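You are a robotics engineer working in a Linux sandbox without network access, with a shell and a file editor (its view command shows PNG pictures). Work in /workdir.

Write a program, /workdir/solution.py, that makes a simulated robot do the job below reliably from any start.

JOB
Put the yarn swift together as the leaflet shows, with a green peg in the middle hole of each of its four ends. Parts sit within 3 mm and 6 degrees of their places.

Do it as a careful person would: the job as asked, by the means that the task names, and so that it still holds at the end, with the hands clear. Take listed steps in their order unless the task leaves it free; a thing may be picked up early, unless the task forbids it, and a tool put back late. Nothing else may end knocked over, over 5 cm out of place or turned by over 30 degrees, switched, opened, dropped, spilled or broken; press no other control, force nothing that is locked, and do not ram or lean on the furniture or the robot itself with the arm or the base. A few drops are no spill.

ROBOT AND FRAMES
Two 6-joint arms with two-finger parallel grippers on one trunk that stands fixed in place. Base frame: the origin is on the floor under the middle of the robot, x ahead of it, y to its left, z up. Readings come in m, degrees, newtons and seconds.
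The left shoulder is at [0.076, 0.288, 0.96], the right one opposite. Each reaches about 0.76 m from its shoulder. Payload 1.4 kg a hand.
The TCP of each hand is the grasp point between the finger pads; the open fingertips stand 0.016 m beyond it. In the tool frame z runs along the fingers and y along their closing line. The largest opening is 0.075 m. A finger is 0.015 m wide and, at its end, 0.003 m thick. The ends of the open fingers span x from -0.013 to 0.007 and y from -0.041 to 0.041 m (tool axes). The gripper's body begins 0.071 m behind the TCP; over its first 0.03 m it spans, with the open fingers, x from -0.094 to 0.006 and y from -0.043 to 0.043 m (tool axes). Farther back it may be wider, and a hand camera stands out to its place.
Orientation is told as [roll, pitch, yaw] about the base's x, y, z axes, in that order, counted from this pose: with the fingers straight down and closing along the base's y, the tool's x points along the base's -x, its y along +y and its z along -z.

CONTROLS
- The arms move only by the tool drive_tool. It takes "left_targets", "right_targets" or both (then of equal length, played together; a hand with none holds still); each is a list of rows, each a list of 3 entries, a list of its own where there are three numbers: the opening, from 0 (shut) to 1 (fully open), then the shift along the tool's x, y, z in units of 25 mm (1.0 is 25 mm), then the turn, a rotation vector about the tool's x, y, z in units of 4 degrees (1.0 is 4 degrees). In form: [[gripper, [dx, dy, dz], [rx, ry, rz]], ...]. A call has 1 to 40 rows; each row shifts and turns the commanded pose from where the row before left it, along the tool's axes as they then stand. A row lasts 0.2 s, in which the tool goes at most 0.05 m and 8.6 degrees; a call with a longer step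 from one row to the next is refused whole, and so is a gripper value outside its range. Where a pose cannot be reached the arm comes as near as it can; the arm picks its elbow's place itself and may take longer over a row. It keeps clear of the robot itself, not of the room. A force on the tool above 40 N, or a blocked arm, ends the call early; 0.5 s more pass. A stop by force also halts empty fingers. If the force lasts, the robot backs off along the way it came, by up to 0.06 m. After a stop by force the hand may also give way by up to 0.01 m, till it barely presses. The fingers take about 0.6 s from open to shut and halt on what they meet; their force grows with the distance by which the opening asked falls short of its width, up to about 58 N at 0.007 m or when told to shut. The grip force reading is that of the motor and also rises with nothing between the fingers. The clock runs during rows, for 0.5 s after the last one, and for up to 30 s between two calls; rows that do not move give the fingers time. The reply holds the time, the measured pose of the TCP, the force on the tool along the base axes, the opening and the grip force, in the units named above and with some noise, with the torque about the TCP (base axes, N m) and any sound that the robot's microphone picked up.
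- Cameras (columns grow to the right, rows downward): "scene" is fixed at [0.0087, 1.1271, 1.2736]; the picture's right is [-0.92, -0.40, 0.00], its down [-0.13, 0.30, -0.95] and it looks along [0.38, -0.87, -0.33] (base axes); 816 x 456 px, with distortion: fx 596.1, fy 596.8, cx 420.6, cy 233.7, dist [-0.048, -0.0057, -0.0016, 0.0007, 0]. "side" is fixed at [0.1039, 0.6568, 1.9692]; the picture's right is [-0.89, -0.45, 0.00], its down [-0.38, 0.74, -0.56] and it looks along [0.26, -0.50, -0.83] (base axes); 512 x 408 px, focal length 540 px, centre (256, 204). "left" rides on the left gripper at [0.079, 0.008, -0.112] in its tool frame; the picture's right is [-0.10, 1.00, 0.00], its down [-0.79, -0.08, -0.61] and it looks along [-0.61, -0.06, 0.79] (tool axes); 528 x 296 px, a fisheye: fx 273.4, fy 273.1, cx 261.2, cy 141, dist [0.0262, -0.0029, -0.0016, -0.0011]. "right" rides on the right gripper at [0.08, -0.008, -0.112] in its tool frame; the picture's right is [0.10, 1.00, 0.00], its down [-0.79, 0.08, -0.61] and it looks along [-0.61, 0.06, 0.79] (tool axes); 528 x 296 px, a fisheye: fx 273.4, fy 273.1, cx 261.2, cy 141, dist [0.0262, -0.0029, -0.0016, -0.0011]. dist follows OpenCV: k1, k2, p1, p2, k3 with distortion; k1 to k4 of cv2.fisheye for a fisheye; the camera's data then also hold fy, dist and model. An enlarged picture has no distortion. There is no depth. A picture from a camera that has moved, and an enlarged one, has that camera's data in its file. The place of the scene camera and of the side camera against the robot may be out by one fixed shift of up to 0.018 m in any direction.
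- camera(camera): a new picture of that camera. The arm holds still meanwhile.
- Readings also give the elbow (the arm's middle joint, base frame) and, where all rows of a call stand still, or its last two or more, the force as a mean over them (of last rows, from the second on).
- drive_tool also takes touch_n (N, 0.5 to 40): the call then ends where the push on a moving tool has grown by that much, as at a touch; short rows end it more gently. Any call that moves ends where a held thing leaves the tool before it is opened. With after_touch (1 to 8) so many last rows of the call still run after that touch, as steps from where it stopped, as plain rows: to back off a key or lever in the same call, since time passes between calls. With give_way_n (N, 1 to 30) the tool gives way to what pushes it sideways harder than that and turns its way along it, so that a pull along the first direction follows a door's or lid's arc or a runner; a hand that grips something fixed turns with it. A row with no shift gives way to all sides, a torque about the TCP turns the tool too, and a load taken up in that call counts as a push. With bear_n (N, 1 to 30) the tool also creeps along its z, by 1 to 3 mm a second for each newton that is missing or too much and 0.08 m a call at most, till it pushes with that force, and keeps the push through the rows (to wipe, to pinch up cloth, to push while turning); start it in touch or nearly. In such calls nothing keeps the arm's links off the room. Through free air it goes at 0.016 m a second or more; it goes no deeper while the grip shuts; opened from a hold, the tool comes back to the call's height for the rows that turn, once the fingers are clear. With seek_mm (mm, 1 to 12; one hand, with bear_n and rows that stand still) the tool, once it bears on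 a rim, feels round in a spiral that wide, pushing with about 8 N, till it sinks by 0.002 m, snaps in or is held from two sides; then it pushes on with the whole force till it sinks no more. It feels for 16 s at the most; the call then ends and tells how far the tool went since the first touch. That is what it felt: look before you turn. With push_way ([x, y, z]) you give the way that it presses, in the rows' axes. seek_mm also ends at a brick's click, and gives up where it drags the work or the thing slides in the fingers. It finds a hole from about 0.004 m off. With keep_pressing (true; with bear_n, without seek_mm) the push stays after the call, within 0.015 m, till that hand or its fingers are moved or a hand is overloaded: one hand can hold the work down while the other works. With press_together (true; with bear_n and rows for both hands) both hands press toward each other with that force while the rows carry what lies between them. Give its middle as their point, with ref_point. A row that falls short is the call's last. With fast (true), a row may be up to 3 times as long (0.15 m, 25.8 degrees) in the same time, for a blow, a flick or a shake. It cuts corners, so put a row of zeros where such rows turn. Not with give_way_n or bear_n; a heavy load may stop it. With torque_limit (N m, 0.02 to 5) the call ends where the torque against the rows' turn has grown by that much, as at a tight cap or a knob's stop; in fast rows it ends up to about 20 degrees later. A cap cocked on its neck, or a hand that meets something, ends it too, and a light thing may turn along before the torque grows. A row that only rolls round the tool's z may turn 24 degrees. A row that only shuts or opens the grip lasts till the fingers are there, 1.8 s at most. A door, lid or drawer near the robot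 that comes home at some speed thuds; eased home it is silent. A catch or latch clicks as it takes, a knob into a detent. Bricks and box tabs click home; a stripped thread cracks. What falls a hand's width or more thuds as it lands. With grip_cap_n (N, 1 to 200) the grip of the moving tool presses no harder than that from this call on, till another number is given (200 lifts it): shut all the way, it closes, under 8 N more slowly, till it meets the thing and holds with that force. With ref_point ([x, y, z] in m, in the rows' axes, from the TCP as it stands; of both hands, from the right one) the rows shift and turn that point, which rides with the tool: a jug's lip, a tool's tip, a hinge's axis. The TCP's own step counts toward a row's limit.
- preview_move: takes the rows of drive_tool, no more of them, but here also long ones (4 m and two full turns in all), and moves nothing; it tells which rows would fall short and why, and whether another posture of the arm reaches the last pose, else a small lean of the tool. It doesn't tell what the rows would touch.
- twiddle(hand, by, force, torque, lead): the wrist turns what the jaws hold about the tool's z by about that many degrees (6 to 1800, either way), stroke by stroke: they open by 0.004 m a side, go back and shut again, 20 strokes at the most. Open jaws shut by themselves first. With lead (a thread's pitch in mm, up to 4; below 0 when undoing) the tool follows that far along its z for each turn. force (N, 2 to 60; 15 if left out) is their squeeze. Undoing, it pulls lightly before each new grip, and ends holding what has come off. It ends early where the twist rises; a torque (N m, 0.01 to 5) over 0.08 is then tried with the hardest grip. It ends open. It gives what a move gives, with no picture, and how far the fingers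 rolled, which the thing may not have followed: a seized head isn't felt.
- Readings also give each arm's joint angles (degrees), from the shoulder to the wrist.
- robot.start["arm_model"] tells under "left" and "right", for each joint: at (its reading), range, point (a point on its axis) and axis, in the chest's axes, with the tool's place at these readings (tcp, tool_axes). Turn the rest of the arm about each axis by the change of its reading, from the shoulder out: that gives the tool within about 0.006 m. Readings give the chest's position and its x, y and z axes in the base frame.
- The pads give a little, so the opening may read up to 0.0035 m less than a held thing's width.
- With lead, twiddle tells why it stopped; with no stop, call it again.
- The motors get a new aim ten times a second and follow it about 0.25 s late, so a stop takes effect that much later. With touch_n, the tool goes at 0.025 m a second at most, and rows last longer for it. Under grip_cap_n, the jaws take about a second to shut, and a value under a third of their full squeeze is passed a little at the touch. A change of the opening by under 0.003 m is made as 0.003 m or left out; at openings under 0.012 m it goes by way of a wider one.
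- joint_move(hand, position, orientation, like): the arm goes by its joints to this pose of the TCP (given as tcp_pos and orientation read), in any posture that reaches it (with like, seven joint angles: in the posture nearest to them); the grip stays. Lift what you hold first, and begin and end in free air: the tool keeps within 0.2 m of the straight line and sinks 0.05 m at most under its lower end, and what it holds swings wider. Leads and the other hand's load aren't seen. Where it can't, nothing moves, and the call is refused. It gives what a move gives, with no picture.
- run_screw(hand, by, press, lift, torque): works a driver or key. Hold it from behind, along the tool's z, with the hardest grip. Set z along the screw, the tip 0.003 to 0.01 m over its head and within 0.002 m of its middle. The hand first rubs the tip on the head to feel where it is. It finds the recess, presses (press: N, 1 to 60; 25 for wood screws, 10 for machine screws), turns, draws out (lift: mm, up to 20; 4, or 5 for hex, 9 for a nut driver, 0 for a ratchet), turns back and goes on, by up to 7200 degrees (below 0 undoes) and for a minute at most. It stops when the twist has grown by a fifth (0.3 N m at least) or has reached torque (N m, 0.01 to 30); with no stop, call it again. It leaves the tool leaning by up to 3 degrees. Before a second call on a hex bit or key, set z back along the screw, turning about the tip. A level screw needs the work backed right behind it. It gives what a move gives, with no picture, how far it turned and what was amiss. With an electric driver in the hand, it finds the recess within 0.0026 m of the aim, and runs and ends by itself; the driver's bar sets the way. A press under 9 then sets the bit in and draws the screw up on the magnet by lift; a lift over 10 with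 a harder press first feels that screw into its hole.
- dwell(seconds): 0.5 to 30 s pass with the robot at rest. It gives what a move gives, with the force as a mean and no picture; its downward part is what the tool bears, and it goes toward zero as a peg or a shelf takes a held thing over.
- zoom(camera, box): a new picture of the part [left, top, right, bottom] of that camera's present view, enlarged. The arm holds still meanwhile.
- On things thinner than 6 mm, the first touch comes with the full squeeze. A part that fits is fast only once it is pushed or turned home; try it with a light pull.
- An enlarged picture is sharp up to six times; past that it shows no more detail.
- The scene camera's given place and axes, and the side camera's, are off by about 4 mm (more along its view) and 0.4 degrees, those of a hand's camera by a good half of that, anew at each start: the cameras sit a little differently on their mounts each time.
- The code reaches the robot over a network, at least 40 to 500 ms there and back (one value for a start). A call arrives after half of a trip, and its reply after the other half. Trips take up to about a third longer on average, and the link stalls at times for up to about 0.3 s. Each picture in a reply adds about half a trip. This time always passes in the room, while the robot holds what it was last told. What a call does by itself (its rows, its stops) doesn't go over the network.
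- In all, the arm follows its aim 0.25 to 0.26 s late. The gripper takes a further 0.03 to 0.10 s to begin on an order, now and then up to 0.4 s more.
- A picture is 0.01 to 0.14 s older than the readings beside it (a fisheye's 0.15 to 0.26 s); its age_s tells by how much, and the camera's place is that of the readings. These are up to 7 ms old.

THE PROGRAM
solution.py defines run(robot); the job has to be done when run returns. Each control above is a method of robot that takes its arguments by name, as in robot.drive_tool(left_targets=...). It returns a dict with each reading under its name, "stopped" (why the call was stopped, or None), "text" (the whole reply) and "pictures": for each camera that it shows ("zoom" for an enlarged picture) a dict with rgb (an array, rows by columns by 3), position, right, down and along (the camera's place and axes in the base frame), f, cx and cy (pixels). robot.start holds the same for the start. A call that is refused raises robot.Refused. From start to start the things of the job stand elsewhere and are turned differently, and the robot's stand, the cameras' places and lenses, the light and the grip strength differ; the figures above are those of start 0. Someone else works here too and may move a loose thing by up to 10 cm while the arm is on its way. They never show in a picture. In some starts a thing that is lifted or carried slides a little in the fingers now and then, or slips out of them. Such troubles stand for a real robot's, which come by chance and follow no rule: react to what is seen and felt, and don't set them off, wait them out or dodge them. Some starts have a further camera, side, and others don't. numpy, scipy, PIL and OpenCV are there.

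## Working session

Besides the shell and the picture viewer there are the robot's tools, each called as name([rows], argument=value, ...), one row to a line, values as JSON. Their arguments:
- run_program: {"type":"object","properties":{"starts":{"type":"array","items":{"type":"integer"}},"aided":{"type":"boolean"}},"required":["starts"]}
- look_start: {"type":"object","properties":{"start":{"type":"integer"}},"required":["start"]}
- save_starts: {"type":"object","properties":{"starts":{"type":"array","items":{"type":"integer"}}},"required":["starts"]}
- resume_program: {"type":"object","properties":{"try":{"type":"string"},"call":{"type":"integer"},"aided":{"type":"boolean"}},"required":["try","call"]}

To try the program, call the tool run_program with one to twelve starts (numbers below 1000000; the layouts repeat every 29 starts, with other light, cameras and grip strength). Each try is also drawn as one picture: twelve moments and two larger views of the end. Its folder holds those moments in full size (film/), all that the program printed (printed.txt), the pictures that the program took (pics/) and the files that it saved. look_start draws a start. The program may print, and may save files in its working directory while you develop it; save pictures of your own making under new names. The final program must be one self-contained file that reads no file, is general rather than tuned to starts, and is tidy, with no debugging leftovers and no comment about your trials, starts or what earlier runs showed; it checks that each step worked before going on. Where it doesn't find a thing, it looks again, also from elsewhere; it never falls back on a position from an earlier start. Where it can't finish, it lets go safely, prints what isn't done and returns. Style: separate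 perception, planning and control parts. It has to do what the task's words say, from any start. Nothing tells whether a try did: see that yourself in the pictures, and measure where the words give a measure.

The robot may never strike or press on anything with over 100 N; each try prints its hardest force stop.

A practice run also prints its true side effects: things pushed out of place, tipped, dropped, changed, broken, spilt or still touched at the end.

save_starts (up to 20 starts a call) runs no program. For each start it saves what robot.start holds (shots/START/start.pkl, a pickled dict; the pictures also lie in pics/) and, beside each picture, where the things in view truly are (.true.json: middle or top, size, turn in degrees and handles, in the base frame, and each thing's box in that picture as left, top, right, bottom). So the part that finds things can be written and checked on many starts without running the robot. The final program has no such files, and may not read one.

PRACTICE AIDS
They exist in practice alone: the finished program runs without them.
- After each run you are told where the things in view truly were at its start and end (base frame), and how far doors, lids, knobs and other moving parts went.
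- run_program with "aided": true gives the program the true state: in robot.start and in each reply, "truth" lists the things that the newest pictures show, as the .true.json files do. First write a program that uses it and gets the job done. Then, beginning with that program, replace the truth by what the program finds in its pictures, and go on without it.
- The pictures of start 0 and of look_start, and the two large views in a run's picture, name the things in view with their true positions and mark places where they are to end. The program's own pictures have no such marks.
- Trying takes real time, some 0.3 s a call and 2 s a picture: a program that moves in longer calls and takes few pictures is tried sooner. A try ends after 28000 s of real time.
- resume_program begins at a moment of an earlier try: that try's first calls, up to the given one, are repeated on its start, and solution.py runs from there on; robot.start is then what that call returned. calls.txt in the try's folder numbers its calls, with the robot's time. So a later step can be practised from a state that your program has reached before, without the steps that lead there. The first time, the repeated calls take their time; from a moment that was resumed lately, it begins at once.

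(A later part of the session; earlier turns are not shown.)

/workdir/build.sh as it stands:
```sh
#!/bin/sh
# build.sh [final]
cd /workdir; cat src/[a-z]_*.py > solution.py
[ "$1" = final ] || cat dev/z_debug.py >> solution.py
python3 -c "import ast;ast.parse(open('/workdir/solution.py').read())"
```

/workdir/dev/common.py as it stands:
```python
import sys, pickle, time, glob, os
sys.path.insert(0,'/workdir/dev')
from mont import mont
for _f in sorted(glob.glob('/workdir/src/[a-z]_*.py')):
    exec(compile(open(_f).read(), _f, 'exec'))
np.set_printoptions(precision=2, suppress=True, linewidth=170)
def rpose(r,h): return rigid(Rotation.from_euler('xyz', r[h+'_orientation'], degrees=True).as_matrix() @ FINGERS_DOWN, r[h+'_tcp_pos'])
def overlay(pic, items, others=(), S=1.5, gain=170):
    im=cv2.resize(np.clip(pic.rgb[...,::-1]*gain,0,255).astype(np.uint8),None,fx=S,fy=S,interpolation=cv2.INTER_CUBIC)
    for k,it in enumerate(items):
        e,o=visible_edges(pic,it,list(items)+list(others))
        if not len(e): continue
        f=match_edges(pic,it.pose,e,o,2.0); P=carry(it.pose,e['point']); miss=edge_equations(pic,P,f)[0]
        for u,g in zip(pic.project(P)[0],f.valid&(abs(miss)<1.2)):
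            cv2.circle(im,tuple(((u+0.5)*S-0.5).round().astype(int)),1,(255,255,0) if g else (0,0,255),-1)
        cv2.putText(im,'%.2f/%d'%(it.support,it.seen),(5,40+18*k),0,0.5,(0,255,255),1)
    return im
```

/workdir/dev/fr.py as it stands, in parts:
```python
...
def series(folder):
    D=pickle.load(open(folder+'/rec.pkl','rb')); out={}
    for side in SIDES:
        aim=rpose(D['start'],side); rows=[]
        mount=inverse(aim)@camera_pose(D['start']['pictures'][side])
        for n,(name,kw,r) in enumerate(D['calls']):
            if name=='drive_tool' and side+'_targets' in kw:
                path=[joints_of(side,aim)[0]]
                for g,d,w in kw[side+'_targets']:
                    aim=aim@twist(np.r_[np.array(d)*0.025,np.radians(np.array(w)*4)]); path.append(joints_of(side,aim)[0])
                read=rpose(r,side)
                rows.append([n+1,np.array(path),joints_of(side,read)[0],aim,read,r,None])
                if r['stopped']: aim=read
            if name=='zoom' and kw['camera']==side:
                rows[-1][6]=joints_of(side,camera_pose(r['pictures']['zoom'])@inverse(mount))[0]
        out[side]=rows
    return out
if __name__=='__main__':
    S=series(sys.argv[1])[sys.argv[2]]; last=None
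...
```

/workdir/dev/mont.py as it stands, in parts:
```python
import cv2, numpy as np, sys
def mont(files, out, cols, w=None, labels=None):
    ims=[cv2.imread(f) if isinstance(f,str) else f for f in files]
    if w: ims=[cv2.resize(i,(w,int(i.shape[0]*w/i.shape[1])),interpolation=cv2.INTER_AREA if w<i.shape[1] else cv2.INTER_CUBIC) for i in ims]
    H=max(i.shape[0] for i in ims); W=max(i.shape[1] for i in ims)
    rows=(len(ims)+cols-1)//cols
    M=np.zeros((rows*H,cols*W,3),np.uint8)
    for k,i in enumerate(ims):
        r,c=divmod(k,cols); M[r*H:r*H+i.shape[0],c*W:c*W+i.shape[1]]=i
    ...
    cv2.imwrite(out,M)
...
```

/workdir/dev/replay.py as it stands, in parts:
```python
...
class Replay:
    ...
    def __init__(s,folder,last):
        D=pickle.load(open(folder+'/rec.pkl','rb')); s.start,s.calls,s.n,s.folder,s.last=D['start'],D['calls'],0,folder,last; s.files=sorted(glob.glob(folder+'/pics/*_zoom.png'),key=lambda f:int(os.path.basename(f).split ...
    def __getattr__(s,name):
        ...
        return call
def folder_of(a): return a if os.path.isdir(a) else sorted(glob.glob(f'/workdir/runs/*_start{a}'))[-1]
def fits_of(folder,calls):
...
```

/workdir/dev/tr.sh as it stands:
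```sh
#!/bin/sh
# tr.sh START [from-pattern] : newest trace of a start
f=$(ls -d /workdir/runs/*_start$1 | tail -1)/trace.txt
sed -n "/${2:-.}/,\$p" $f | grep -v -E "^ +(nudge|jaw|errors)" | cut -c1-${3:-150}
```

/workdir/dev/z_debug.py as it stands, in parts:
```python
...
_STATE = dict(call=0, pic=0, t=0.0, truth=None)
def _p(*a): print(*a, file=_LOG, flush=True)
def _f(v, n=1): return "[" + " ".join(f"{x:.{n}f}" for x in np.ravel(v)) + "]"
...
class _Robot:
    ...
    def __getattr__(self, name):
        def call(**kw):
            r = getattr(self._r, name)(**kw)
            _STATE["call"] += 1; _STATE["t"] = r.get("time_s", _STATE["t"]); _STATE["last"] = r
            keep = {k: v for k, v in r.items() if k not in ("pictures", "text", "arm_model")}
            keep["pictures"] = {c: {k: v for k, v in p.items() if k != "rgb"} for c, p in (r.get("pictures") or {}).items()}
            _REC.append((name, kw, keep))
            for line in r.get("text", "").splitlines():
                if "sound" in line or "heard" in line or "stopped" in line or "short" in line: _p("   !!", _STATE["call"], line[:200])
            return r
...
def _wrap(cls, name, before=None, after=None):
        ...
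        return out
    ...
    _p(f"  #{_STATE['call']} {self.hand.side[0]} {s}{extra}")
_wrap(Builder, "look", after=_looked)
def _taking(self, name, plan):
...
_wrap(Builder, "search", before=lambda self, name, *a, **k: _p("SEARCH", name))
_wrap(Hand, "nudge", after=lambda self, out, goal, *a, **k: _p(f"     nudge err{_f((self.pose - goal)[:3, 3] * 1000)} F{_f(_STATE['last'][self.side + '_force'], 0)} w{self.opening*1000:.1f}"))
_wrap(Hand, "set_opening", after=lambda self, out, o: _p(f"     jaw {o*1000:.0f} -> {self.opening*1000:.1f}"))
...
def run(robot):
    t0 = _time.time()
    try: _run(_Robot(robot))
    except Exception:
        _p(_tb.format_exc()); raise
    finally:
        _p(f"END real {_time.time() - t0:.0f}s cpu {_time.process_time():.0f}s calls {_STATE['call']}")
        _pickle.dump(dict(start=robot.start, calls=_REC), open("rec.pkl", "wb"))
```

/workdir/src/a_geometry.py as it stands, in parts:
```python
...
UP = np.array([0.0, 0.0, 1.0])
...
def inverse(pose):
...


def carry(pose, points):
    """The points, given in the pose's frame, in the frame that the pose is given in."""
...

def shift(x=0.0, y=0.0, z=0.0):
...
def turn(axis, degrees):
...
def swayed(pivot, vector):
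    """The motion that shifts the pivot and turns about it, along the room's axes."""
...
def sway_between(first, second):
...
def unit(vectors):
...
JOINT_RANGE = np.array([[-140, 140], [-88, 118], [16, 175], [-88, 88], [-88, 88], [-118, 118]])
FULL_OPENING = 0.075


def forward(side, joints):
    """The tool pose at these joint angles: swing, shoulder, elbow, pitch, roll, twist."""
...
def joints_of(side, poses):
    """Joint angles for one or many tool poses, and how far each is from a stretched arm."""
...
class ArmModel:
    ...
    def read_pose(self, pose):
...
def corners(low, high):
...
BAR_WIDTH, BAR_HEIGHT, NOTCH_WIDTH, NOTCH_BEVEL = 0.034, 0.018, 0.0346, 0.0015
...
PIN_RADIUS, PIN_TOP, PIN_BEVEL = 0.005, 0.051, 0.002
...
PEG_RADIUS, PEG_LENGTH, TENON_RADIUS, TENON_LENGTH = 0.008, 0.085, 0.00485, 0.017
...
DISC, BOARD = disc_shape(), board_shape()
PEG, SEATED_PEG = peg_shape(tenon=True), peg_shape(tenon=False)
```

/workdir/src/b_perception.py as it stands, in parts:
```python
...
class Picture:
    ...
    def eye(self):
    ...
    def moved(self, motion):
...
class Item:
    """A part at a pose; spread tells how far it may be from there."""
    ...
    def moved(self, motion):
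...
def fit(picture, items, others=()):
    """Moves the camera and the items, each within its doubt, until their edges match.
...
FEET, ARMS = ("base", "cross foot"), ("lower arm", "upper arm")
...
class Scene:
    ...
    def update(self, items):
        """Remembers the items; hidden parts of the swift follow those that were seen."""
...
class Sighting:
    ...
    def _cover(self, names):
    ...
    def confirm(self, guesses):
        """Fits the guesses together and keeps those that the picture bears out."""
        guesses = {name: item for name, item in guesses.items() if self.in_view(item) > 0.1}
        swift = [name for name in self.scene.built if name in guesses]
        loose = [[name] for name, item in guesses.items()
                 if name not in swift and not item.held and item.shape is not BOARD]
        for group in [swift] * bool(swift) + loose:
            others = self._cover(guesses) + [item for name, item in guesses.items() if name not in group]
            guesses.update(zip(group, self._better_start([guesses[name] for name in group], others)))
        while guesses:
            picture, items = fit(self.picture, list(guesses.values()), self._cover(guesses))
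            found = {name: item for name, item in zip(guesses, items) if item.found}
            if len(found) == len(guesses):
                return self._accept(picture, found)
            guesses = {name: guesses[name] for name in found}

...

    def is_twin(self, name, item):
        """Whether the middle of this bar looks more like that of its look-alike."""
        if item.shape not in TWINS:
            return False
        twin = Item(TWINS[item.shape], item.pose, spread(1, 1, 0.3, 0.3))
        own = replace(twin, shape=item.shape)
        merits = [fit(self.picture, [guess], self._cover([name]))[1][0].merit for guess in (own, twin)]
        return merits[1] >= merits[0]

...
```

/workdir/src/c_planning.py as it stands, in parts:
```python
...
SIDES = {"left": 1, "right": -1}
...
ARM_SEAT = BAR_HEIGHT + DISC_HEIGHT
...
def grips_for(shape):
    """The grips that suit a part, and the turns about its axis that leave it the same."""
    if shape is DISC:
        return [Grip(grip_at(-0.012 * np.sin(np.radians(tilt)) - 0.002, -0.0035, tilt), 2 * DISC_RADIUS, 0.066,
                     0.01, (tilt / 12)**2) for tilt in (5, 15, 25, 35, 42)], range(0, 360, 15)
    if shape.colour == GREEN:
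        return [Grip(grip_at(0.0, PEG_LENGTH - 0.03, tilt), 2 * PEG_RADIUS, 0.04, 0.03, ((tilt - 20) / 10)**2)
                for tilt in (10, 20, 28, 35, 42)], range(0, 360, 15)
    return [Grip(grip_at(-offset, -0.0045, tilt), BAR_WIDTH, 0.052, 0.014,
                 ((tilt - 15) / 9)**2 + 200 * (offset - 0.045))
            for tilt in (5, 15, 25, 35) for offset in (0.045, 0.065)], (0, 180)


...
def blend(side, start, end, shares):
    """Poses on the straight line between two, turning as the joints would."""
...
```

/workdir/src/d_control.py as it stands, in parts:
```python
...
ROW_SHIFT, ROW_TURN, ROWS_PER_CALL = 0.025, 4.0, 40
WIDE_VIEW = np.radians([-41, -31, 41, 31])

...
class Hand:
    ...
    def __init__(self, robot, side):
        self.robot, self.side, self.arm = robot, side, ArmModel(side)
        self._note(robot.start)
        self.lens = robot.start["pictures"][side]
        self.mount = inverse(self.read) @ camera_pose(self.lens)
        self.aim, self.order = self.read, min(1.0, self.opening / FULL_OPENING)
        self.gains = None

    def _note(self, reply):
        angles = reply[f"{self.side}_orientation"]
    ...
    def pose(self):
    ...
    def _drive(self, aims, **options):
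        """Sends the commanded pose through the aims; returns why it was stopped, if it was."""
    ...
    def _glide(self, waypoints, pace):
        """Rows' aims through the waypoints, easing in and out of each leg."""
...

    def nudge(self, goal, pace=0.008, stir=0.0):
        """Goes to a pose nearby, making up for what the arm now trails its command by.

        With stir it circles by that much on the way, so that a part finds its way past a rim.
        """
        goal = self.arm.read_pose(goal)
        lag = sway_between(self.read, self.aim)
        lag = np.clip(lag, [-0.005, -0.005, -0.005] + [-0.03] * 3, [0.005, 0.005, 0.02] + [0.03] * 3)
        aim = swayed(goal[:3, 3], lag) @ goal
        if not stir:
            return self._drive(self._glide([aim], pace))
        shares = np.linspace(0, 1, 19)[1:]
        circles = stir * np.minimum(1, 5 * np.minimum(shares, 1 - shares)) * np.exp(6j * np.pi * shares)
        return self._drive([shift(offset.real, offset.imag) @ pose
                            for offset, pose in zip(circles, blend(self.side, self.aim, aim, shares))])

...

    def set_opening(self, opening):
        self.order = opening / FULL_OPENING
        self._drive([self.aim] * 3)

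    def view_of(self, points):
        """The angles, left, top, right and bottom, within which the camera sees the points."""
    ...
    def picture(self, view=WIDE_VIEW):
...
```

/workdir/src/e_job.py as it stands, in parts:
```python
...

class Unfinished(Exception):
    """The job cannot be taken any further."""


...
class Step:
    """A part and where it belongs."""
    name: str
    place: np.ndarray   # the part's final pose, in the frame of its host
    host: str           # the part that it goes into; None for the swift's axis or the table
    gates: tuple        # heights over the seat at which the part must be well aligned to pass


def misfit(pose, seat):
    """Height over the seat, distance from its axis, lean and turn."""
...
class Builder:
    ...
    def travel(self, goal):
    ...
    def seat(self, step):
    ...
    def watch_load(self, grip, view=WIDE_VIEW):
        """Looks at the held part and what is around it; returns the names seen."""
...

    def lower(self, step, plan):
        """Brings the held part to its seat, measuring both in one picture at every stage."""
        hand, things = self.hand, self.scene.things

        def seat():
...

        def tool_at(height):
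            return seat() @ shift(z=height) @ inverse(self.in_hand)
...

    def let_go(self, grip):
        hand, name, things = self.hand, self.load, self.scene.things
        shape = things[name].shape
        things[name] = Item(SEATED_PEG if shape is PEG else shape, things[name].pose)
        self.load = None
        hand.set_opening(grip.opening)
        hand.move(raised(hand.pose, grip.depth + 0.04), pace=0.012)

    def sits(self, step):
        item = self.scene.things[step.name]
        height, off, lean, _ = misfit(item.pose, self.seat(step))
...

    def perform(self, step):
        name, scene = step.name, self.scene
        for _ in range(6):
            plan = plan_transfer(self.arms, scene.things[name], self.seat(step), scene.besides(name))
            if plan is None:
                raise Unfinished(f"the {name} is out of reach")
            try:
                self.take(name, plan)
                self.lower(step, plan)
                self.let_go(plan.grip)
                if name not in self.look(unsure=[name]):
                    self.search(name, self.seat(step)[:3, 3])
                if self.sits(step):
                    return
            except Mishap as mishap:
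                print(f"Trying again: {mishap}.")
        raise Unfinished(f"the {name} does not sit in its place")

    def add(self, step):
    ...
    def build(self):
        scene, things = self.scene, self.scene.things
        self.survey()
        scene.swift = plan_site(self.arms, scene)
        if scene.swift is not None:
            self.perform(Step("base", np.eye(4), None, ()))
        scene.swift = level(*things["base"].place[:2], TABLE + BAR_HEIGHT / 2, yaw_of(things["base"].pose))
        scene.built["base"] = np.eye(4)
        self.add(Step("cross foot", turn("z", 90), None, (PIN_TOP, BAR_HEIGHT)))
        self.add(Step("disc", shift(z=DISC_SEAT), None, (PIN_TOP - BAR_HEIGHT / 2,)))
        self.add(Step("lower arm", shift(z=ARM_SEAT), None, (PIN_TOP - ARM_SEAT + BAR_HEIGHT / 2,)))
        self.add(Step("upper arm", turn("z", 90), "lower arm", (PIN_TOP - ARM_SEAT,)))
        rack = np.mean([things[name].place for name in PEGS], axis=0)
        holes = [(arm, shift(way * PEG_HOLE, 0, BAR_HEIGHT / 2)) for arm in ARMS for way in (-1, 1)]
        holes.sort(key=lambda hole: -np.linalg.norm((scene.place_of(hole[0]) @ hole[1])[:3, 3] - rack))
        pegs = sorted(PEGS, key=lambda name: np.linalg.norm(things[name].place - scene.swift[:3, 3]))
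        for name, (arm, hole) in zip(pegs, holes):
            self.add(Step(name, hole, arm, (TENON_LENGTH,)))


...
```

```bash
cd /workdir && rm -f .gitignore; dev/tr.sh 0 "STEP cross" 125 | grep -v grasp | head -120
```

```text
STEP cross foot seat [0.450 -0.030 0.749] yaw 90
TAKE cross foot #77 t=116.8 left tilt 15 x-65 spins 0 180 cost 5 at [0.479 0.194 0.763]
   !! 89 stopped in row 6 (left hand): the held thing left the tool; the commanded pose is now the measured one
SEARCH cross foot
      lo[0.503 0.274 0.763]y-12l0.0 up[0.519 0.352 0.763]y-12l0.0 ft[0.479 0.198 0.763]y-12l0.0
TAKE cross foot #91 t=140.5 left tilt 15 x-65 spins 0 180 cost 5 at [0.479 0.198 0.763]
  #101 l lo94 up99 ft99 W[-4 1] seat[-230.1 23.6 46.6][-0.8 1.0 76.9] hand[1.2 0.9 1.0][0.2 -0.6 -0.7]
  #103 l ba99 ft98 W[-10 -7] seat[-5.6 17.2 81.0][-0.0 1.5 -3.5] hand[1.2 0.9 1.0][0.2 -0.4 -0.7]
  #105 l ba99 ft99 W[-10 -7] seat[-1.9 -1.5 53.6][-0.9 0.8 -0.6] hand[1.2 0.9 1.0][0.1 -0.3 -0.7]
  #107 l ba99 ft99 W[-10 -7] seat[-0.1 -0.8 54.8][-0.1 0.1 -0.1] hand[1.2 0.9 1.0][0.1 -0.3 -0.7]
  #109 l ba96 ft99 W[-10 -6] seat[3.7 0.8 51.2][1.0 -0.7 -0.2] hand[1.2 0.9 1.0][0.1 -0.3 -0.6]
  #111 l ba95 ft99 W[-10 -6] seat[0.2 -2.7 51.4][-0.4 0.2 -0.2] hand[1.2 0.9 1.0][0.1 -0.3 -0.6]
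  #113 l ba99 ft99 W[-10 -6] seat[-0.8 -1.2 52.6][-0.3 0.3 0.0] hand[1.2 0.9 1.0][0.1 -0.3 -0.6]
  #115 l ba94 ft99 W[-10 -6] seat[0.5 2.3 49.7][0.1 -0.1 -0.0] hand[1.2 0.9 1.0][0.1 -0.3 -0.6]
  #117 l ba96 ft99 W[-10 -6] seat[-0.0 1.6 49.8][-0.0 0.0 0.0] hand[1.2 1.0 1.0][0.2 -0.3 -0.6]
  #119 l ba99 ft99 W[-10 -6] seat[-1.5 -0.5 55.0][-0.3 0.1 0.1] hand[1.2 1.0 1.0][0.1 -0.4 -0.6]
  #121 l ba96 ft98 W[-11 -6] seat[1.3 0.4 49.8][0.4 -0.3 0.2] hand[1.2 1.0 1.0][0.1 -0.3 -0.6]
  #123 l ba94 ft91 W[-9 -6] seat[1.4 1.4 44.8][0.2 0.1 0.3] hand[1.2 1.0 0.9][0.2 -0.3 -0.6]
  #125 l ba98 ft99 W[-9 -7] seat[0.7 -0.1 26.1][0.5 0.3 0.3] hand[1.2 1.0 0.7][0.1 -0.2 -0.6]
  #127 l ba97 ft98 W[-8 -7] seat[0.8 -0.4 8.8][-0.1 -0.3 -0.1] hand[1.2 1.0 0.7][0.1 -0.2 -0.6]
  #129 l ba97 ft99 W[-8 -7] seat[0.1 -0.3 3.0][-0.2 -0.2 0.0] hand[1.2 1.0 0.9][0.1 -0.3 -0.6]
  #131 l ba96 ft99 W[-9 -8] seat[0.5 0.4 2.2][0.0 -0.3 -0.0] hand[1.3 1.0 0.8][0.1 -0.2 -0.6]
  #133 l ba93 ft99 W[-9 -8] seat[0.2 0.4 1.6][0.1 0.0 -0.0] hand[1.3 1.0 0.8][0.0 -0.2 -0.6]
  #137 l ba86 ft99 sits[0.0 0.4 0.8 0.2]
STEP disc seat [0.431 -0.033 0.764] yaw 4
TAKE disc #137 t=210.1 right tilt 35 x-9 spins 345 45 cost 24 at [0.649 -0.301 0.752]
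  #148 r di88 seat[-46.9 -341.2 19.4][0.2 0.8 -64.4] hand[-0.3 2.8 -1.9][-0.2 0.4 -0.1]
  #150 r ba91 di90 ft93 seat[-17.0 6.1 64.9][-0.9 -0.0 3.1] hand[-0.1 2.7 -1.9][-0.3 0.1 -0.1]
  #152 r ba96 di90 ft91 seat[-1.7 3.5 55.2][0.4 -0.2 0.9] hand[-0.4 2.7 -1.8][-0.3 0.1 -0.1]
  #154 r ba95 di93 ft88 seat[1.1 -0.5 55.4][-0.1 -0.0 0.1] hand[-0.4 2.7 -1.8][-0.3 0.1 -0.1]
  #156 r ba90 di90 ft88 seat[-0.4 -0.8 35.6][0.1 0.2 -0.1] hand[-0.7 2.8 -1.7][-0.2 0.2 -0.1]
  #158 r ba94 di88 ft79 W[7 -6] seat[-0.5 -0.5 15.1][-0.1 0.0 -0.1] hand[-0.8 2.7 -1.7][-0.3 0.4 -0.1]
  #160 r ba93 di85 W[7 -6] seat[-0.7 -0.2 0.6][0.1 -0.3 -0.4] hand[-0.7 2.7 -1.7][-0.2 0.3 -0.1]
  #164 r ba96 di95 ft99 W[6 -7] sits[1.1 0.7 0.6 44.6]
STEP lower arm seat [0.449 -0.031 0.779] yaw 1
TAKE lower arm #164 t=254.6 left tilt 15 x-45 spins 0 0 cost 1 at [0.501 0.274 0.763]
  #177 l lo99 up99 W[-2 -0] seat[51.1 304.3 14.5][-0.3 1.6 -12.6] hand[-0.3 1.4 0.7][-0.2 -0.0 -0.3]
  #179 l lo99 ft99 W[-2 -2] seat[5.4 -0.4 53.5][1.1 1.0 -4.1] hand[-0.2 1.4 0.6][0.0 -0.0 -0.3]
  #181 l lo97 ft99 W[-4 -1] seat[0.9 -1.2 37.7][0.2 0.4 -0.0] hand[-0.2 1.4 0.6][-0.1 -0.0 -0.3]
  #183 l lo98 ft99 W[-3 -1] seat[-0.6 0.6 34.6][0.2 0.2 0.1] hand[-0.2 1.4 0.6][-0.2 -0.0 -0.3]
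  #185 l lo99 ft99 W[-4 -1] seat[0.0 -2.0 30.6][-0.3 -0.5 -0.1] hand[-0.2 1.4 0.7][-0.0 -0.1 -0.3]
  #187 l lo98 ft99 W[-3 -1] seat[-0.1 -1.9 30.6][-0.3 -0.4 0.0] hand[-0.2 1.4 0.7][-0.1 -0.1 -0.3]
  #189 l lo97 ft99 W[-3 0] seat[-3.2 1.2 32.6][0.4 0.5 -0.1] hand[-0.2 1.4 0.7][-0.2 -0.1 -0.3]
  #191 l lo98 ft99 W[-3 0] seat[0.5 -0.1 36.1][0.1 -0.0 0.0] hand[-0.2 1.4 0.7][-0.0 -0.1 -0.3]
  #193 l lo98 ft99 W[-3 0] seat[1.7 -0.3 30.2][-0.2 -0.2 0.0] hand[-0.2 1.4 0.7][-0.1 -0.1 -0.3]
  #195 l lo99 ft99 W[-3 -0] seat[0.1 -0.1 28.8][-0.4 -0.4 0.1] hand[-0.2 1.4 0.7][-0.0 -0.1 -0.3]
  #197 l lo97 ft99 W[-3 0] seat[-0.5 0.5 26.9][0.5 0.4 0.1] hand[-0.2 1.4 0.7][0.0 -0.1 -0.2]
  #199 l lo95 ft99 W[-3 -0] seat[-0.2 -0.3 21.2][0.4 0.4 0.1] hand[-0.2 1.5 0.7][0.1 -0.1 -0.2]
  #201 l ba94 lo95 ft99 W[-4 -0] seat[0.0 -0.3 6.2][-0.6 -0.4 0.0] hand[-0.2 1.4 0.7][-0.1 -0.1 -0.2]
  #203 l ba87 lo95 ft99 W[-4 -1] seat[0.1 -0.2 0.6][-0.1 -0.3 -0.0] hand[-0.2 1.4 0.8][-0.0 -0.2 -0.2]
  #207 l ba89 di94 lo99 ft99 W[-4 -1] sits[0.7 0.3 0.2 0.1]
STEP upper arm seat [0.440 -0.024 0.779] yaw 94
TAKE upper arm #207 t=320.2 left tilt 15 x-65 spins 0 180 cost 5 at [0.520 0.351 0.763]
  #219 l up99 W[0 2] seat[-370.1 104.8 16.2][-0.9 1.2 73.1] hand[0.9 1.1 1.3][0.6 -0.1 -0.6]
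  #221 l ba99 lo99 up97 W[-7 -11] seat[-14.0 2.3 47.6][-0.1 0.4 0.6] hand[1.0 1.1 1.3][0.7 -0.2 -0.6]
  #223 l ba99 lo99 up99 W[-7 -10] seat[-0.4 -1.1 28.8][-0.3 0.5 -0.0] hand[1.0 1.1 1.3][0.9 -0.2 -0.6]
  #225 l ba99 lo99 up98 W[-7 -10] seat[0.6 -1.2 19.5][0.2 -0.3 -0.2] hand[1.0 1.1 1.4][0.8 -0.3 -0.5]
  #227 l ba99 lo99 W[-7 -10]
END real 494s cpu 39s calls 228
```

```bash
cd /workdir && cat > dev/e7.py <<'EOF'
from fr import *
X=[];Y=[]
for folder in ['runs/012_start0','runs/013_start0','runs/014_start0','runs/017_start0']:
    S=series(folder)
    for side in SIDES:
        for n,path,q,aim,read,r,qc in S[side]:
            if r['stopped'] or abs(q-path[-1]).max()>4: continue
            P=forward(side,q)
            J=np.array([sway_between(P,forward(side,q+0.01*s))/np.radians(0.01) for s in np.eye(6)])
            X.append(np.radians(q-path[-1])); Y.append(J@np.r_[r[side+'_force'],r[side+'_wrist_torque']])
X=np.array(X);Y=np.array(Y); print(len(X))
for j in range(6):
    c=np.corrcoef(X[:,j],Y[:,j])[0,1]; print(j,'K %.0f..%.0f corr %.2f'%(np.polyfit(X[:,j],Y[:,j],1)[0],1/np.polyfit(Y[:,j],X[:,j],1)[0],c),'sd e %.2f tau %.2f'%(np.degrees(X[:,j].std()),Y[:,j].std()))
EOF
python3 dev/e7.py; dev/tr.sh 0 "STEP base" 125 | sed -n 1,34p; python3 dev/replay.py 0 109:-1 225:-1 227:-2 | cut -c1-200
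```

```text
384
0 K 6..1072 corr 0.08 sd e 0.17 tau 0.24
1 K 35..130 corr 0.52 sd e 0.43 tau 0.50
2 K 25..263 corr 0.31 sd e 0.40 tau 0.56
3 K -2..-994 corr -0.04 sd e 0.48 tau 0.36
4 K 3..140 corr 0.14 sd e 0.28 tau 0.10
5 K 2..125 corr 0.12 sd e 0.20 tau 0.05
STEP base seat [0.450 -0.030 0.749] yaw 0
TAKE base #12 t=30.8 left tilt 15 x-45 spins 0 0 cost 1 at [0.497 -0.014 0.749]
  #15 l ba99 ft98 W[-5 -3] grasp[7.9 1.3 68.1][0.2 0.2 -0.0]
  #17 l ba90 ft97 W[-6 -3] grasp[2.2 1.6 27.7][0.2 0.1 0.1]
  #19 l ba97 W[-4 -3] grasp[-0.3 0.3 2.2][0.0 0.1 0.0]
  #21 l ba99 W[-4 -3] grasp[-0.4 0.3 0.6][0.1 0.2 0.0]
  #24 l ba99 ft99 W[-5 -2] seat[34.7 24.5 30.0][0.7 1.1 -10.8] hand[0.5 1.2 -0.5][-0.0 -0.2 -0.6]
  #26 l ba99 W[-4 -3] seat[-3.7 2.4 22.9][0.6 1.0 -0.3] hand[0.5 1.2 -0.4][-0.1 -0.2 -0.5]
  #28 l ba99 W[-3 -2] seat[0.5 -1.4 9.3][-0.8 -0.3 0.1] hand[0.5 1.2 -0.4][-0.1 -0.2 -0.5]
  #30 l ba99 W[-3 -1] seat[0.5 0.5 1.9][-0.1 -0.4 0.3] hand[0.5 1.2 -0.3][-0.2 -0.3 -0.5]
  #34 l ba99 W[-1 -3] sits[2.6 3.4 0.7 0.3]
TAKE base #34 t=60.7 right tilt 15 x-45 spins 0 0 cost 1 at [0.453 -0.031 0.752]
  #38 r ba88 W[10 -3] grasp[-7.7 -3.2 59.6][-0.7 0.2 3.3]
  #40 r ba99 W[10 -3] grasp[-0.5 1.1 26.1][-0.3 0.0 0.3]
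  #42 r ba99 W[10 -3] grasp[0.5 1.8 3.7][0.2 -0.5 0.2]
  #44 r ba99 W[10 -3] grasp[0.2 -0.4 0.6][0.1 -0.1 -0.3]
  #47 r ba97 W[9 -2] seat[8.5 -2.5 31.2][-0.7 1.2 -4.2] hand[0.3 2.5 0.3][0.2 0.0 -0.3]
  #49 r ba97 W[7 -1] seat[-5.6 -3.0 23.1][-0.8 1.4 -0.1] hand[0.3 2.5 0.4][0.2 -0.0 -0.3]
  #51 r ba97 W[9 -1] seat[1.1 2.3 10.6][0.6 -0.6 -0.0] hand[0.4 2.4 0.4][0.2 -0.0 -0.3]
  #53 r ba97 W[9 -1] seat[0.5 0.6 1.8][0.1 -0.2 -0.1] hand[0.4 2.4 0.3][0.1 0.1 -0.3]
  #57 r ba92 W[9 -3] sits[2.6 0.5 0.1 0.1]
TAKE base #57 t=93.7 right tilt 15 x-45 spins 0 0 cost 1 at [0.450 -0.030 0.752]
  #60 r ba99 W[9 -2] grasp[-0.6 -2.2 62.6][-0.4 0.3 -0.1]
  #62 r ba99 W[9 -2] grasp[1.3 0.6 33.4][0.3 -0.6 -0.2]
  #64 r ba99 W[9 -2] grasp[-0.9 -0.2 1.3][-0.2 0.3 0.2]
  #67 r ba99 W[8 -2] seat[-4.3 -0.2 32.4][-0.8 1.1 -0.7] hand[0.5 2.1 -1.4][0.3 -0.2 -0.9]
  #69 r ba99 W[9 -3] seat[-4.1 -1.2 27.8][-0.5 0.9 -0.1] hand[0.5 2.1 -1.4][0.2 -0.1 -0.9]
  #71 r ba99 W[10 -3] seat[-0.1 0.3 8.9][0.1 -0.1 0.0] hand[0.5 2.0 -1.3][0.2 -0.1 -0.9]
  #73 r ba98 W[9 -2] seat[0.5 0.1 1.4][0.1 -0.1 0.0] hand[0.6 2.0 -1.4][0.1 -0.1 -0.9]
  #77 r ba96 W[9 -2] sits[2.1 0.2 0.1 0.1]
STEP cross foot seat [0.450 -0.030 0.749] yaw 90
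TAKE cross foot #77 t=116.8 left tilt 15 x-65 spins 0 180 cost 5 at [0.479 0.194 0.763]
  #81 l ft99 lo97 up99 W[-3 -1] grasp[-6.5 -2.6 63.8][-0.3 0.4 0.2]
  #83 l ft99 lo95 up99 W[-4 -1] grasp[3.0 -2.1 30.0][-0.1 -0.5 -0.1]
Trying again: the cross foot slipped out of the fingers.
Not finished: lost sight of the upper arm in the hand.
109 [['0.96/201/m0', '0.99/199/m42']]
225 [['1.00/121/m0', '0.00/0/m0', '0.99/345/m0', '0.98/289/m39', '0.00/0/m0'], ['1.00/121/m0', '0.99/345/m0', '0.98/289/m39']]
227 [['1.00/131/m34', '0.00/0/m0', '1.00/322/m2', '0.55/308/m-2', '0.00/0/m0'], ['1.00/124/m27', '1.00/321/m0']]
```

View /workdir/dev/m1.png

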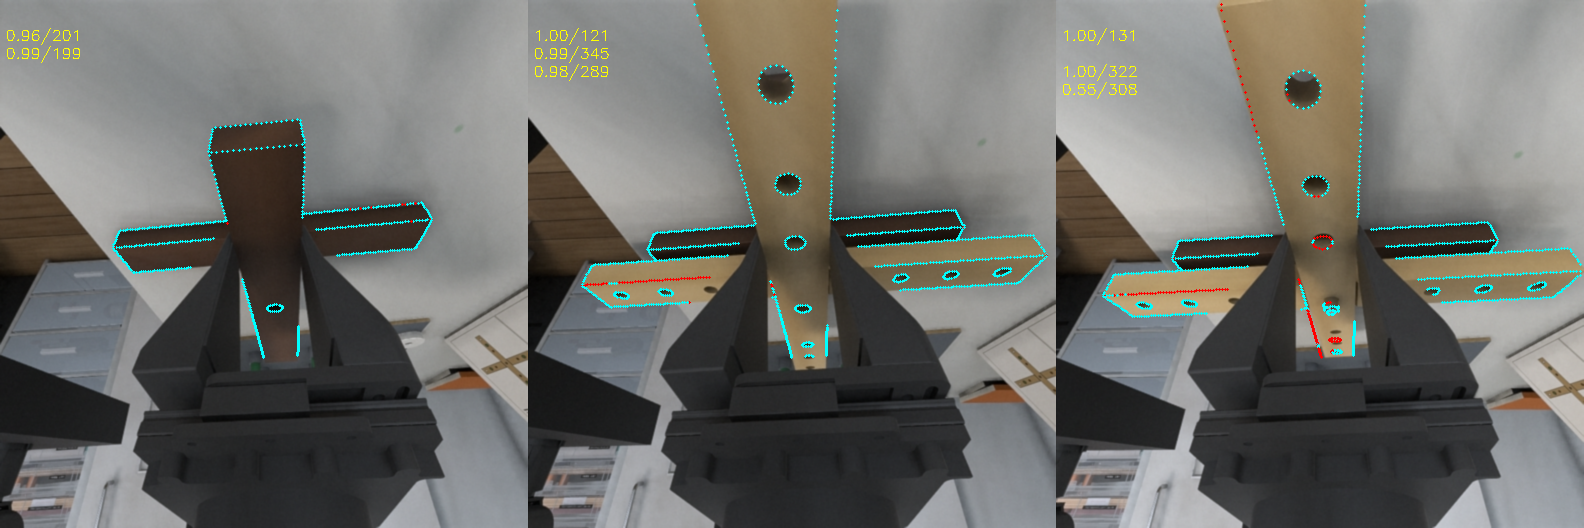

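```bash
cd /workdir && mkdir -p bak && cp -r src bak/src_1 && python3 - <<'EOF'
p='src/d_control.py'; s=open(p).read()
old=s[s.index("    def nudge("):s.index("    def set_opening(")]
new='''    def nudge(self, *waypoints, pace=0.008, touching=False):
        """Goes through poses nearby, making up for what the arm trails its command by in free air."""
        if not touching:
            self.lag = np.clip(sway_between(self.read, self.aim), -LARGEST_LAG, LARGEST_LAG)
        goals = [self.arm.read_pose(pose) for pose in waypoints]
        return self._drive(self._glide([swayed(goal[:3, 3], self.lag) @ goal for goal in goals], pace))

    def give(self, point):
        """The motion by which the soft arm yields to one newton that pushes up at the point."""
        joints, tip = joints_of(self.side, self.read)[0], self.pose[:3, 3]
        slopes = np.array([sway_between(self.read, forward(self.side, joints + 0.01 * step)) for step in np.eye(6)])
        slopes /= np.radians(0.01)
        return slopes.T @ (slopes @ np.r_[UP, np.cross(point - tip, UP)] / JOINT_STIFFNESS)

    def press(self, point, force):
        """Pushes straight down at the point with about this force, and lets up again."""
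        low = swayed(self.aim[:3, 3], -force * self.give(point)) @ self.aim
        return self._drive(blend(self.side, self.aim, low, [0.2, 0.4, 0.6, 0.8, 1, 1, 1, 0.6, 0.3, 0]))

'''
s=s.replace(old,new)
s=s.replace('''        self.gains = None

''','''        self.lag, self.gains = np.zeros(6), None

''')
s=s.replace('''WIDE_VIEW = np''','''LARGEST_LAG = np.array([0.006, 0.006, 0.02, 0.03, 0.03, 0.03])
WIDE_VIEW = np''')
open(p,'w').write(s)

p='src/a_geometry.py'; s=open(p).read()
s=s.replace('''FULL_OPENING = 0.075
''','''JOINT_STIFFNESS = np.array([160, 160, 160, 30, 30, 30])     # newton metres a radian
FULL_OPENING = 0.075
''')
open(p,'w').write(s)

p='src/c_planning.py'; s=open(p).read()
s=s.replace('''((tilt - 15) / 9)**2 + 200 * (offset - 0.045))
            for tilt in (5, 15, 25, 35) for offset in (0.045, 0.065)]''','''((tilt - 15) / 9)**2 + 700 * (offset - 0.048))
            for tilt in (5, 15, 25, 35) for offset in (0.048, 0.065)]''')
open(p,'w').write(s)

p='src/b_perception.py'; s=open(p).read()
s=s.replace('''    def is_twin(self, name, item):''','''    def refit_held(self, name, guess):
        """Looks for a held part that may have pivoted or slid between the fingers."""
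        tool, others = self.picture.tool, self._cover([name])
        starts = [guess.moved(shift(z=-sink) @ tool @ turn("y", pivot) @ inverse(tool))
                  for pivot in (0, 4, -4, 8, -8, 13, -13, 19, -19, 26, -26) for sink in (0.0, 0.006, 0.012)]
        best = guess
        for start in starts:
            best = max(best, fit(self.picture, [start], others)[1][0], key=lambda item: item.support * item.found)
            if best.support > 0.88:
                break
        return replace(guess, pose=best.pose)

    def is_twin(self, name, item):''')
s=s.replace('''        for group in [swift] * bool(swift) + loose:''','''        guesses.update({name: self._better_hold(name, item) for name, item in guesses.items() if item.held})
        for group in [swift] * bool(swift) + loose:''')
s=s.replace("def refit_held(self, name, guess):","def _better_hold(self, name, guess):")
s=s.replace('''        """Looks for a held part that may have pivoted or slid between the fingers."""''','''        """The guess at a held part, allowing for it to have pivoted or slid between the fingers."""''')
s=s.replace("            if best.support > 0.88:","            if best.support > 0.78:")
open(p,'w').write(s)

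p='src/e_job.py'; s=open(p).read()
old=s[s.index("    def lower(self, step, plan):"):s.index("    def let_go(")]
new='''    def measure(self, step, plan):
        """The held part's misfit, from one picture that shows both the part and its seat."""
        hand, view = self.hand, WIDE_VIEW
        if self.scene.things[step.name].shape is PEG:
            around = carry(self.seat(step), corners((-0.04, -0.04, 0), (0.04, 0.04, 0)))
            view = hand.view_of(np.r_[around, carry(hand.pose @ self.in_hand, [(0, 0, PEG_LENGTH + 0.005)])])
        seen = self.watch_load(plan.grip, view)
        if self.scene.built and not seen & ({step.host} if step.host else set(FEET)):
            raise Unfinished("lost sight of the swift")
        return misfit(self.scene.things[step.name].pose, self.seat(step) @ turn("z", plan.seat_spin))

    def tool_at(self, step, plan, height):
        """The tool pose that holds the part this high over its seat."""
        return self.seat(step) @ turn("z", plan.seat_spin) @ shift(z=height) @ inverse(self.in_hand)

    def drift(self, step):
        """The level direction in which the held part wanders when it is pushed down on a rim."""
        point = self.seat(step)[:3, 3] + step.gate * UP
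        return unit(carry(swayed(self.hand.pose[:3, 3], self.hand.give(point)), point)[:2] - point[:2])

    def thread(self, step, plan):
        """Gets the held part started on the pin or in its hole.

        It aims a little short, because a push on the soft arm carries the part forward.
        """
        hand, gate = self.hand, step.gate
        self.measure(step, plan)
        hand.nudge(self.tool_at(step, plan, gate + 0.012))
        for short, aside in THREADING_AIMS:
            x, y = self.drift(step)
            aim = shift(-short * x - aside * y, -short * y + aside * x)

            def at(height):
                return aim @ self.tool_at(step, plan, gate + height)

            for tolerance in (0.8, 1.0, 1.2, 1.5, 2.0):
                self.measure(step, plan)
                height, off, lean, twisted = misfit(hand.pose @ self.in_hand, at(0.0) @ self.in_hand)
                if 0.002 < height < 0.01 and max(off / 0.001, lean / 1.2, twisted / 1.5) < tolerance:
                    break
                hand.nudge(*[at(0.014)] * int(height < 0.009), at(0.005), touching=height < 0.002)
            hand.nudge(at(-0.008), pace=0.004)
            if self.measure(step, plan)[0] < gate - 0.0045:
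                return
            hand.nudge(at(0.014), at(0.005), touching=True)
        raise Unfinished(f"the {step.name} would not go in")

    def sink(self, step, plan):
        """Lowers the held part the rest of the way and presses it home."""
        hand, force = self.hand, 3.0
        height = misfit(hand.pose @ self.in_hand, self.seat(step))[0]
        for _ in range(10):
            hand.nudge(self.tool_at(step, plan, max(height - 0.022, -0.003)), touching=step.gate > 0)
            if height < 0.019:
                hand.press(self.seat(step)[:3, 3], force)
                force = min(1.6 * force, step.force)
            height = self.measure(step, plan)[0]
            if height < 0.002 or height < 0.004 and not step.gate:
                return

'''
s=s.replace(old,new)
s=s.replace('''                self.lower(step, plan)
''','''                self.travel(self.tool_at(step, plan, step.gate + 0.03))
                if step.gate:
                    self.thread(step, plan)
                else:
                    self.measure(step, plan)
                self.sink(step, plan)
''')
s=s.replace('''    gates: tuple        # heights over the seat at which the part must be well aligned to pass
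''','''    gate: float         # its height over that place where it meets the pin or the hole
    force: float = 4.0  # the hardest push for it, in newtons
''')
s=s.replace("np.eye(4), None, ()))","np.eye(4), None, 0.0))").replace("(PIN_TOP, BAR_HEIGHT)","PIN_TOP").replace("(PIN_TOP - BAR_HEIGHT / 2,)","PIN_TOP - BAR_HEIGHT / 2")
s=s.replace("(PIN_TOP - ARM_SEAT + BAR_HEIGHT / 2,)","PIN_TOP - ARM_SEAT + BAR_HEIGHT / 2").replace("(PIN_TOP - ARM_SEAT,)","PIN_TOP - ARM_SEAT").replace("(TENON_LENGTH,)","TENON_LENGTH, force=20.0")
s=s.replace('''        return abs(height) < 0.0025 and lean < 3 and off < (0.0025 if self.scene.built else 0.01)
''','''        return max(abs(height), off) < (0.0025 if step.gate else 0.008) and lean < 3
''')
s=s.replace('''

class Unfinished(''','''THREADING_AIMS = np.array([(1.1, 0), (1.6, 0), (1.1, 1), (1.1, -1), (0.3, 0), (2.5, 0), (1.5, 2), (1.5, -2),
                           (1.1, 0), (-0.8, 0)]) / 1000     # short of the hole, and to its side


class Unfinished(''')
open(p,'w').write(s)
p='dev/z_debug.py'; s=open(p).read()
s=s.replace('''_wrap(Hand, "nudge", after=lambda self, out, goal, *a, **k: _p(f"     nudge err{_f((self.pose - goal)[:3, 3] * 1000)}''','''_wrap(Builder, "drift", after=lambda self, out, step: _p("    aim: drift in seat frame", _f((self.seat(step) @ turn("z", _STATE["plan"].seat_spin))[:2, :2].T @ out, 2)))
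_wrap(Hand, "press", after=lambda self, out, point, force: _p(f"    press {force:.0f}"))
_wrap(Hand, "nudge", after=lambda self, out, *a, **k: _p(f"     nudge err{_f((self.pose - a[-1])[:3, 3] * 1000)} lag{_f(self.lag[:3] * 1000)}''')
open(p,'w').write(s)
EOF
./build.sh; cat > dev/lint.py <<'EOF'
"""names that are read somewhere but bound nowhere in reach"""
import dis, builtins, types, sys
src=open('/workdir/solution.py').read(); code=compile(src,'solution.py','exec')
top={i.argval for i in dis.get_instructions(code) if i.opname in('STORE_NAME','STORE_GLOBAL')}; used=set()
def walk(c):
    for i in dis.get_instructions(c):
        if i.opname in('LOAD_GLOBAL','LOAD_NAME'):
            used.add(i.argval)
            if i.opname=='LOAD_GLOBAL' and i.argval not in top and not hasattr(builtins,i.argval): print('undefined',i.argval,'in',c.co_name)
    for k in c.co_consts:
        if isinstance(k,types.CodeType): walk(k)
walk(code); print('unused:',sorted(n for n in top-used if not n.startswith('_') and n!='run'))
EOF
python3 dev/lint.py; python3 dev/replay.py runs/017_start0 24 | cut -c1-100
```

```text
unused: ['aligned']
diverged at 23 zoom drive_tool
24 []Traceback (most recent call last):
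  File "/workdir/dev/replay.py", line 39, in <module>
    mont(ims,'/workdir/dev/m1.png',min(3,len(ims)))
    ~~~~^^^^^^^^^^^^^^^^^^^^^^^^^^^^^^^^^^^^^^^^^^^
  File "/workdir/dev/mont.py", line 5, in mont
    H=max(i.shape[0] for i in ims); W=max(i.shape[1] for i in ims)
ValueError: max() iterable argument is empty
```

```bash
cd /workdir && python3 - <<'EOF'
p='dev/z_debug.py'; s=open(p).read()
s=s.replace('''_wrap(Builder, "look", after=_looked)''','''_LOOKS = {}
def _plain(item):
    d = dict(vars(item)); d["shape"] = [k for k, v in globals().items() if v is item.shape][0]; return d
def _looking(self, *a, **k):
    h, sc = self.hand, self.scene
    _LOOKS[_STATE["call"] + 1] = copy.deepcopy(dict(args=a, kw=k, side=h.side, arm=vars(h.arm), hand=dict(read=h.read, opening=h.opening, gains=h.gains, mount=h.mount),
        scene={n: v for n, v in vars(sc).items() if n != "things"}, things={n: _plain(i) for n, i in sc.things.items()}, load=self.load, in_hand=self.in_hand))
_wrap(Builder, "look", before=_looking, after=_looked)''')
s=s.replace("dict(start=robot.start, calls=_REC)","dict(start=robot.start, calls=_REC, looks=_LOOKS)")
open(p,'w').write(s)
EOF
cat > dev/relook.py <<'EOF'
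"""relook.py RUN call[:fit] ... : repeats these looks with the present source from the recorded state; overlays them"""
from common import *
def folder_of(a): return a if os.path.isdir(a) else sorted(glob.glob(f'/workdir/runs/*_start{a}'))[-1]
class Run:
    def __init__(s,folder):
        s.folder=folder; D=pickle.load(open(folder+'/rec.pkl','rb')); s.start,s.calls,s.looks=D['start'],D['calls'],D['looks']
        files=sorted(glob.glob(folder+'/pics/*_zoom.png'),key=lambda f:int(os.path.basename(f).split('_')[0]))
        s.files=dict(zip([n+1 for n,c in enumerate(s.calls) if c[0]=='zoom'],files))
    def zoom(s,**k):
        r=dict(s.calls[s.n-1][2]); r['pictures']={'zoom':dict(r['pictures']['zoom'],rgb=cv2.imread(s.files[s.n])[...,::-1])}; return r
    def builder(s,n):
        s.n=n; L=copy.deepcopy(s.looks[n]); b=Builder(s); b.hand=h=b.hands[L['side']]
        vars(h.arm).update(L['arm']); vars(h).update(L['hand']); vars(b.scene).update(L['scene']); b.load,b.in_hand=L['load'],L['in_hand']
        names={f for f in Item.__dataclass_fields__}
        b.scene.things.update({k:Item(**{**{f:v for f,v in d.items() if f in names},'shape':globals()[d['shape']]}) for k,d in L['things'].items()})
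        return b,L
    def look(s,n,**over):
        """(builder, seen, fits, picture)"""
        b,L=s.builder(n); G=fit.__globals__; inner=G['fit']; fits=[]
        def spy(picture,items,others=()):
            r=inner(picture,items,others); fits.append((picture,items,others,r)); return r
        G['fit']=spy; pics=[]; b.hand.learn=lambda p,q:pics.append(q)
        try: seen=b.look(*L['args'],**{**L['kw'],**over})
        finally: G['fit']=inner
        return b,seen,fits,pics[0]
    def truth(s,n): return s.calls[n-1][2].get('truth') or []
if __name__=='__main__':
    ims=[]; R=None
    for a in sys.argv[1:]:
        if a.startswith('s') or a.startswith('runs'): R=Run(folder_of(a[1:] if a[0]=='s' else a)); continue
        n=int(a.split(':')[0]); b,seen,fits,q=R.look(n)
        print(n,sorted(seen),len(fits),' | '.join(' '.join('%.2f/%d'%(i.support,i.seen) for i in f[3][1]) for f in fits[-6:]))
        if ':' in a:
            p,items,others,(q,res)=fits[int(a.split(':')[1])]; im=overlay(q,res,others,S=1)
        else: im=overlay(q,[b.scene.things[k] for k in seen],[v for k,v in b.scene.things.items() if k not in seen and v.shape is not BOARD],S=1)
        cv2.putText(im,a,(5,18),0,0.6,(0,255,0),2); ims.append(im)
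    mont(ims,'/workdir/dev/m1.png',min(3,len(ims)))
EOF
./build.sh; python3 dev/lint.py
```

```text
unused: ['aligned']
```

run_program(starts=[0], aided=true)

```text
start 0: the program ran to its end; ended at 356 s after 240 calls; force stops 0; side effects: swift peg is still touched; picture: runs/018_start0/film.png
truly, at the start (base frame, m): swift base middle [0.494, -0.008, 0.77], turned -12.0 degrees; dark cross foot middle [0.486, 0.196, 0.763], turned -14.0 degrees; bearing disc middle [0.653, -0.287, 0.752], turned -36.0 degrees; swift arm middle [0.505, 0.273, 0.763], turned -14.0 degrees; swift arm middle [0.524, 0.351, 0.763], turned -14.0 degrees; green yarn peg middle [0.411, -0.324, 0.798], turned -84.0 degrees; green yarn peg middle [0.421, -0.423, 0.798], turned -84.0 degrees; green yarn peg middle [0.51, -0.313, 0.798], turned -84.0 degrees; green yarn peg middle [0.521, -0.412, 0.798], turned -84.0 degrees; closet door middle [0.377, -0.766, 1.056], slid to 0.88 (shut 0.0, open 0.88); swift bar board middle [0.505, 0.273, 0.747], turned -104.0 degrees; swift peg board middle [0.516, -0.373, 0.752], turned -84.0 degrees
truly, at the end (base frame, m): swift base middle [0.45, -0.023, 0.77], turned -1.0 degrees; dark cross foot middle [0.45, -0.023, 0.749], turned -91.0 degrees; bearing disc middle [0.45, -0.023, 0.764], turned 20.0 degrees; swift arm middle [0.45, -0.023, 0.779], turned -2.0 degrees; swift arm middle [0.451, -0.023, 0.779], turned -91.0 degrees; green yarn peg middle [0.228, -0.335, 0.986], turned -83.0 degrees; green yarn peg middle [0.421, -0.423, 0.798], turned -84.0 degrees; green yarn peg middle [0.51, -0.313, 0.798], turned -84.0 degrees; green yarn peg middle [0.521, -0.412, 0.798], turned -84.0 degrees; swift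 peg board middle [0.516, -0.372, 0.752], turned -84.0 degrees; swift bar board middle [0.505, 0.273, 0.747], turned -104.0 degrees
truly, parts that move: closet door slides from 0 (shut) to 880 (open) mm: 880 at the start, 880 to 880 on the way, 880 at the end
Not finished: lost sight of the swift.
```

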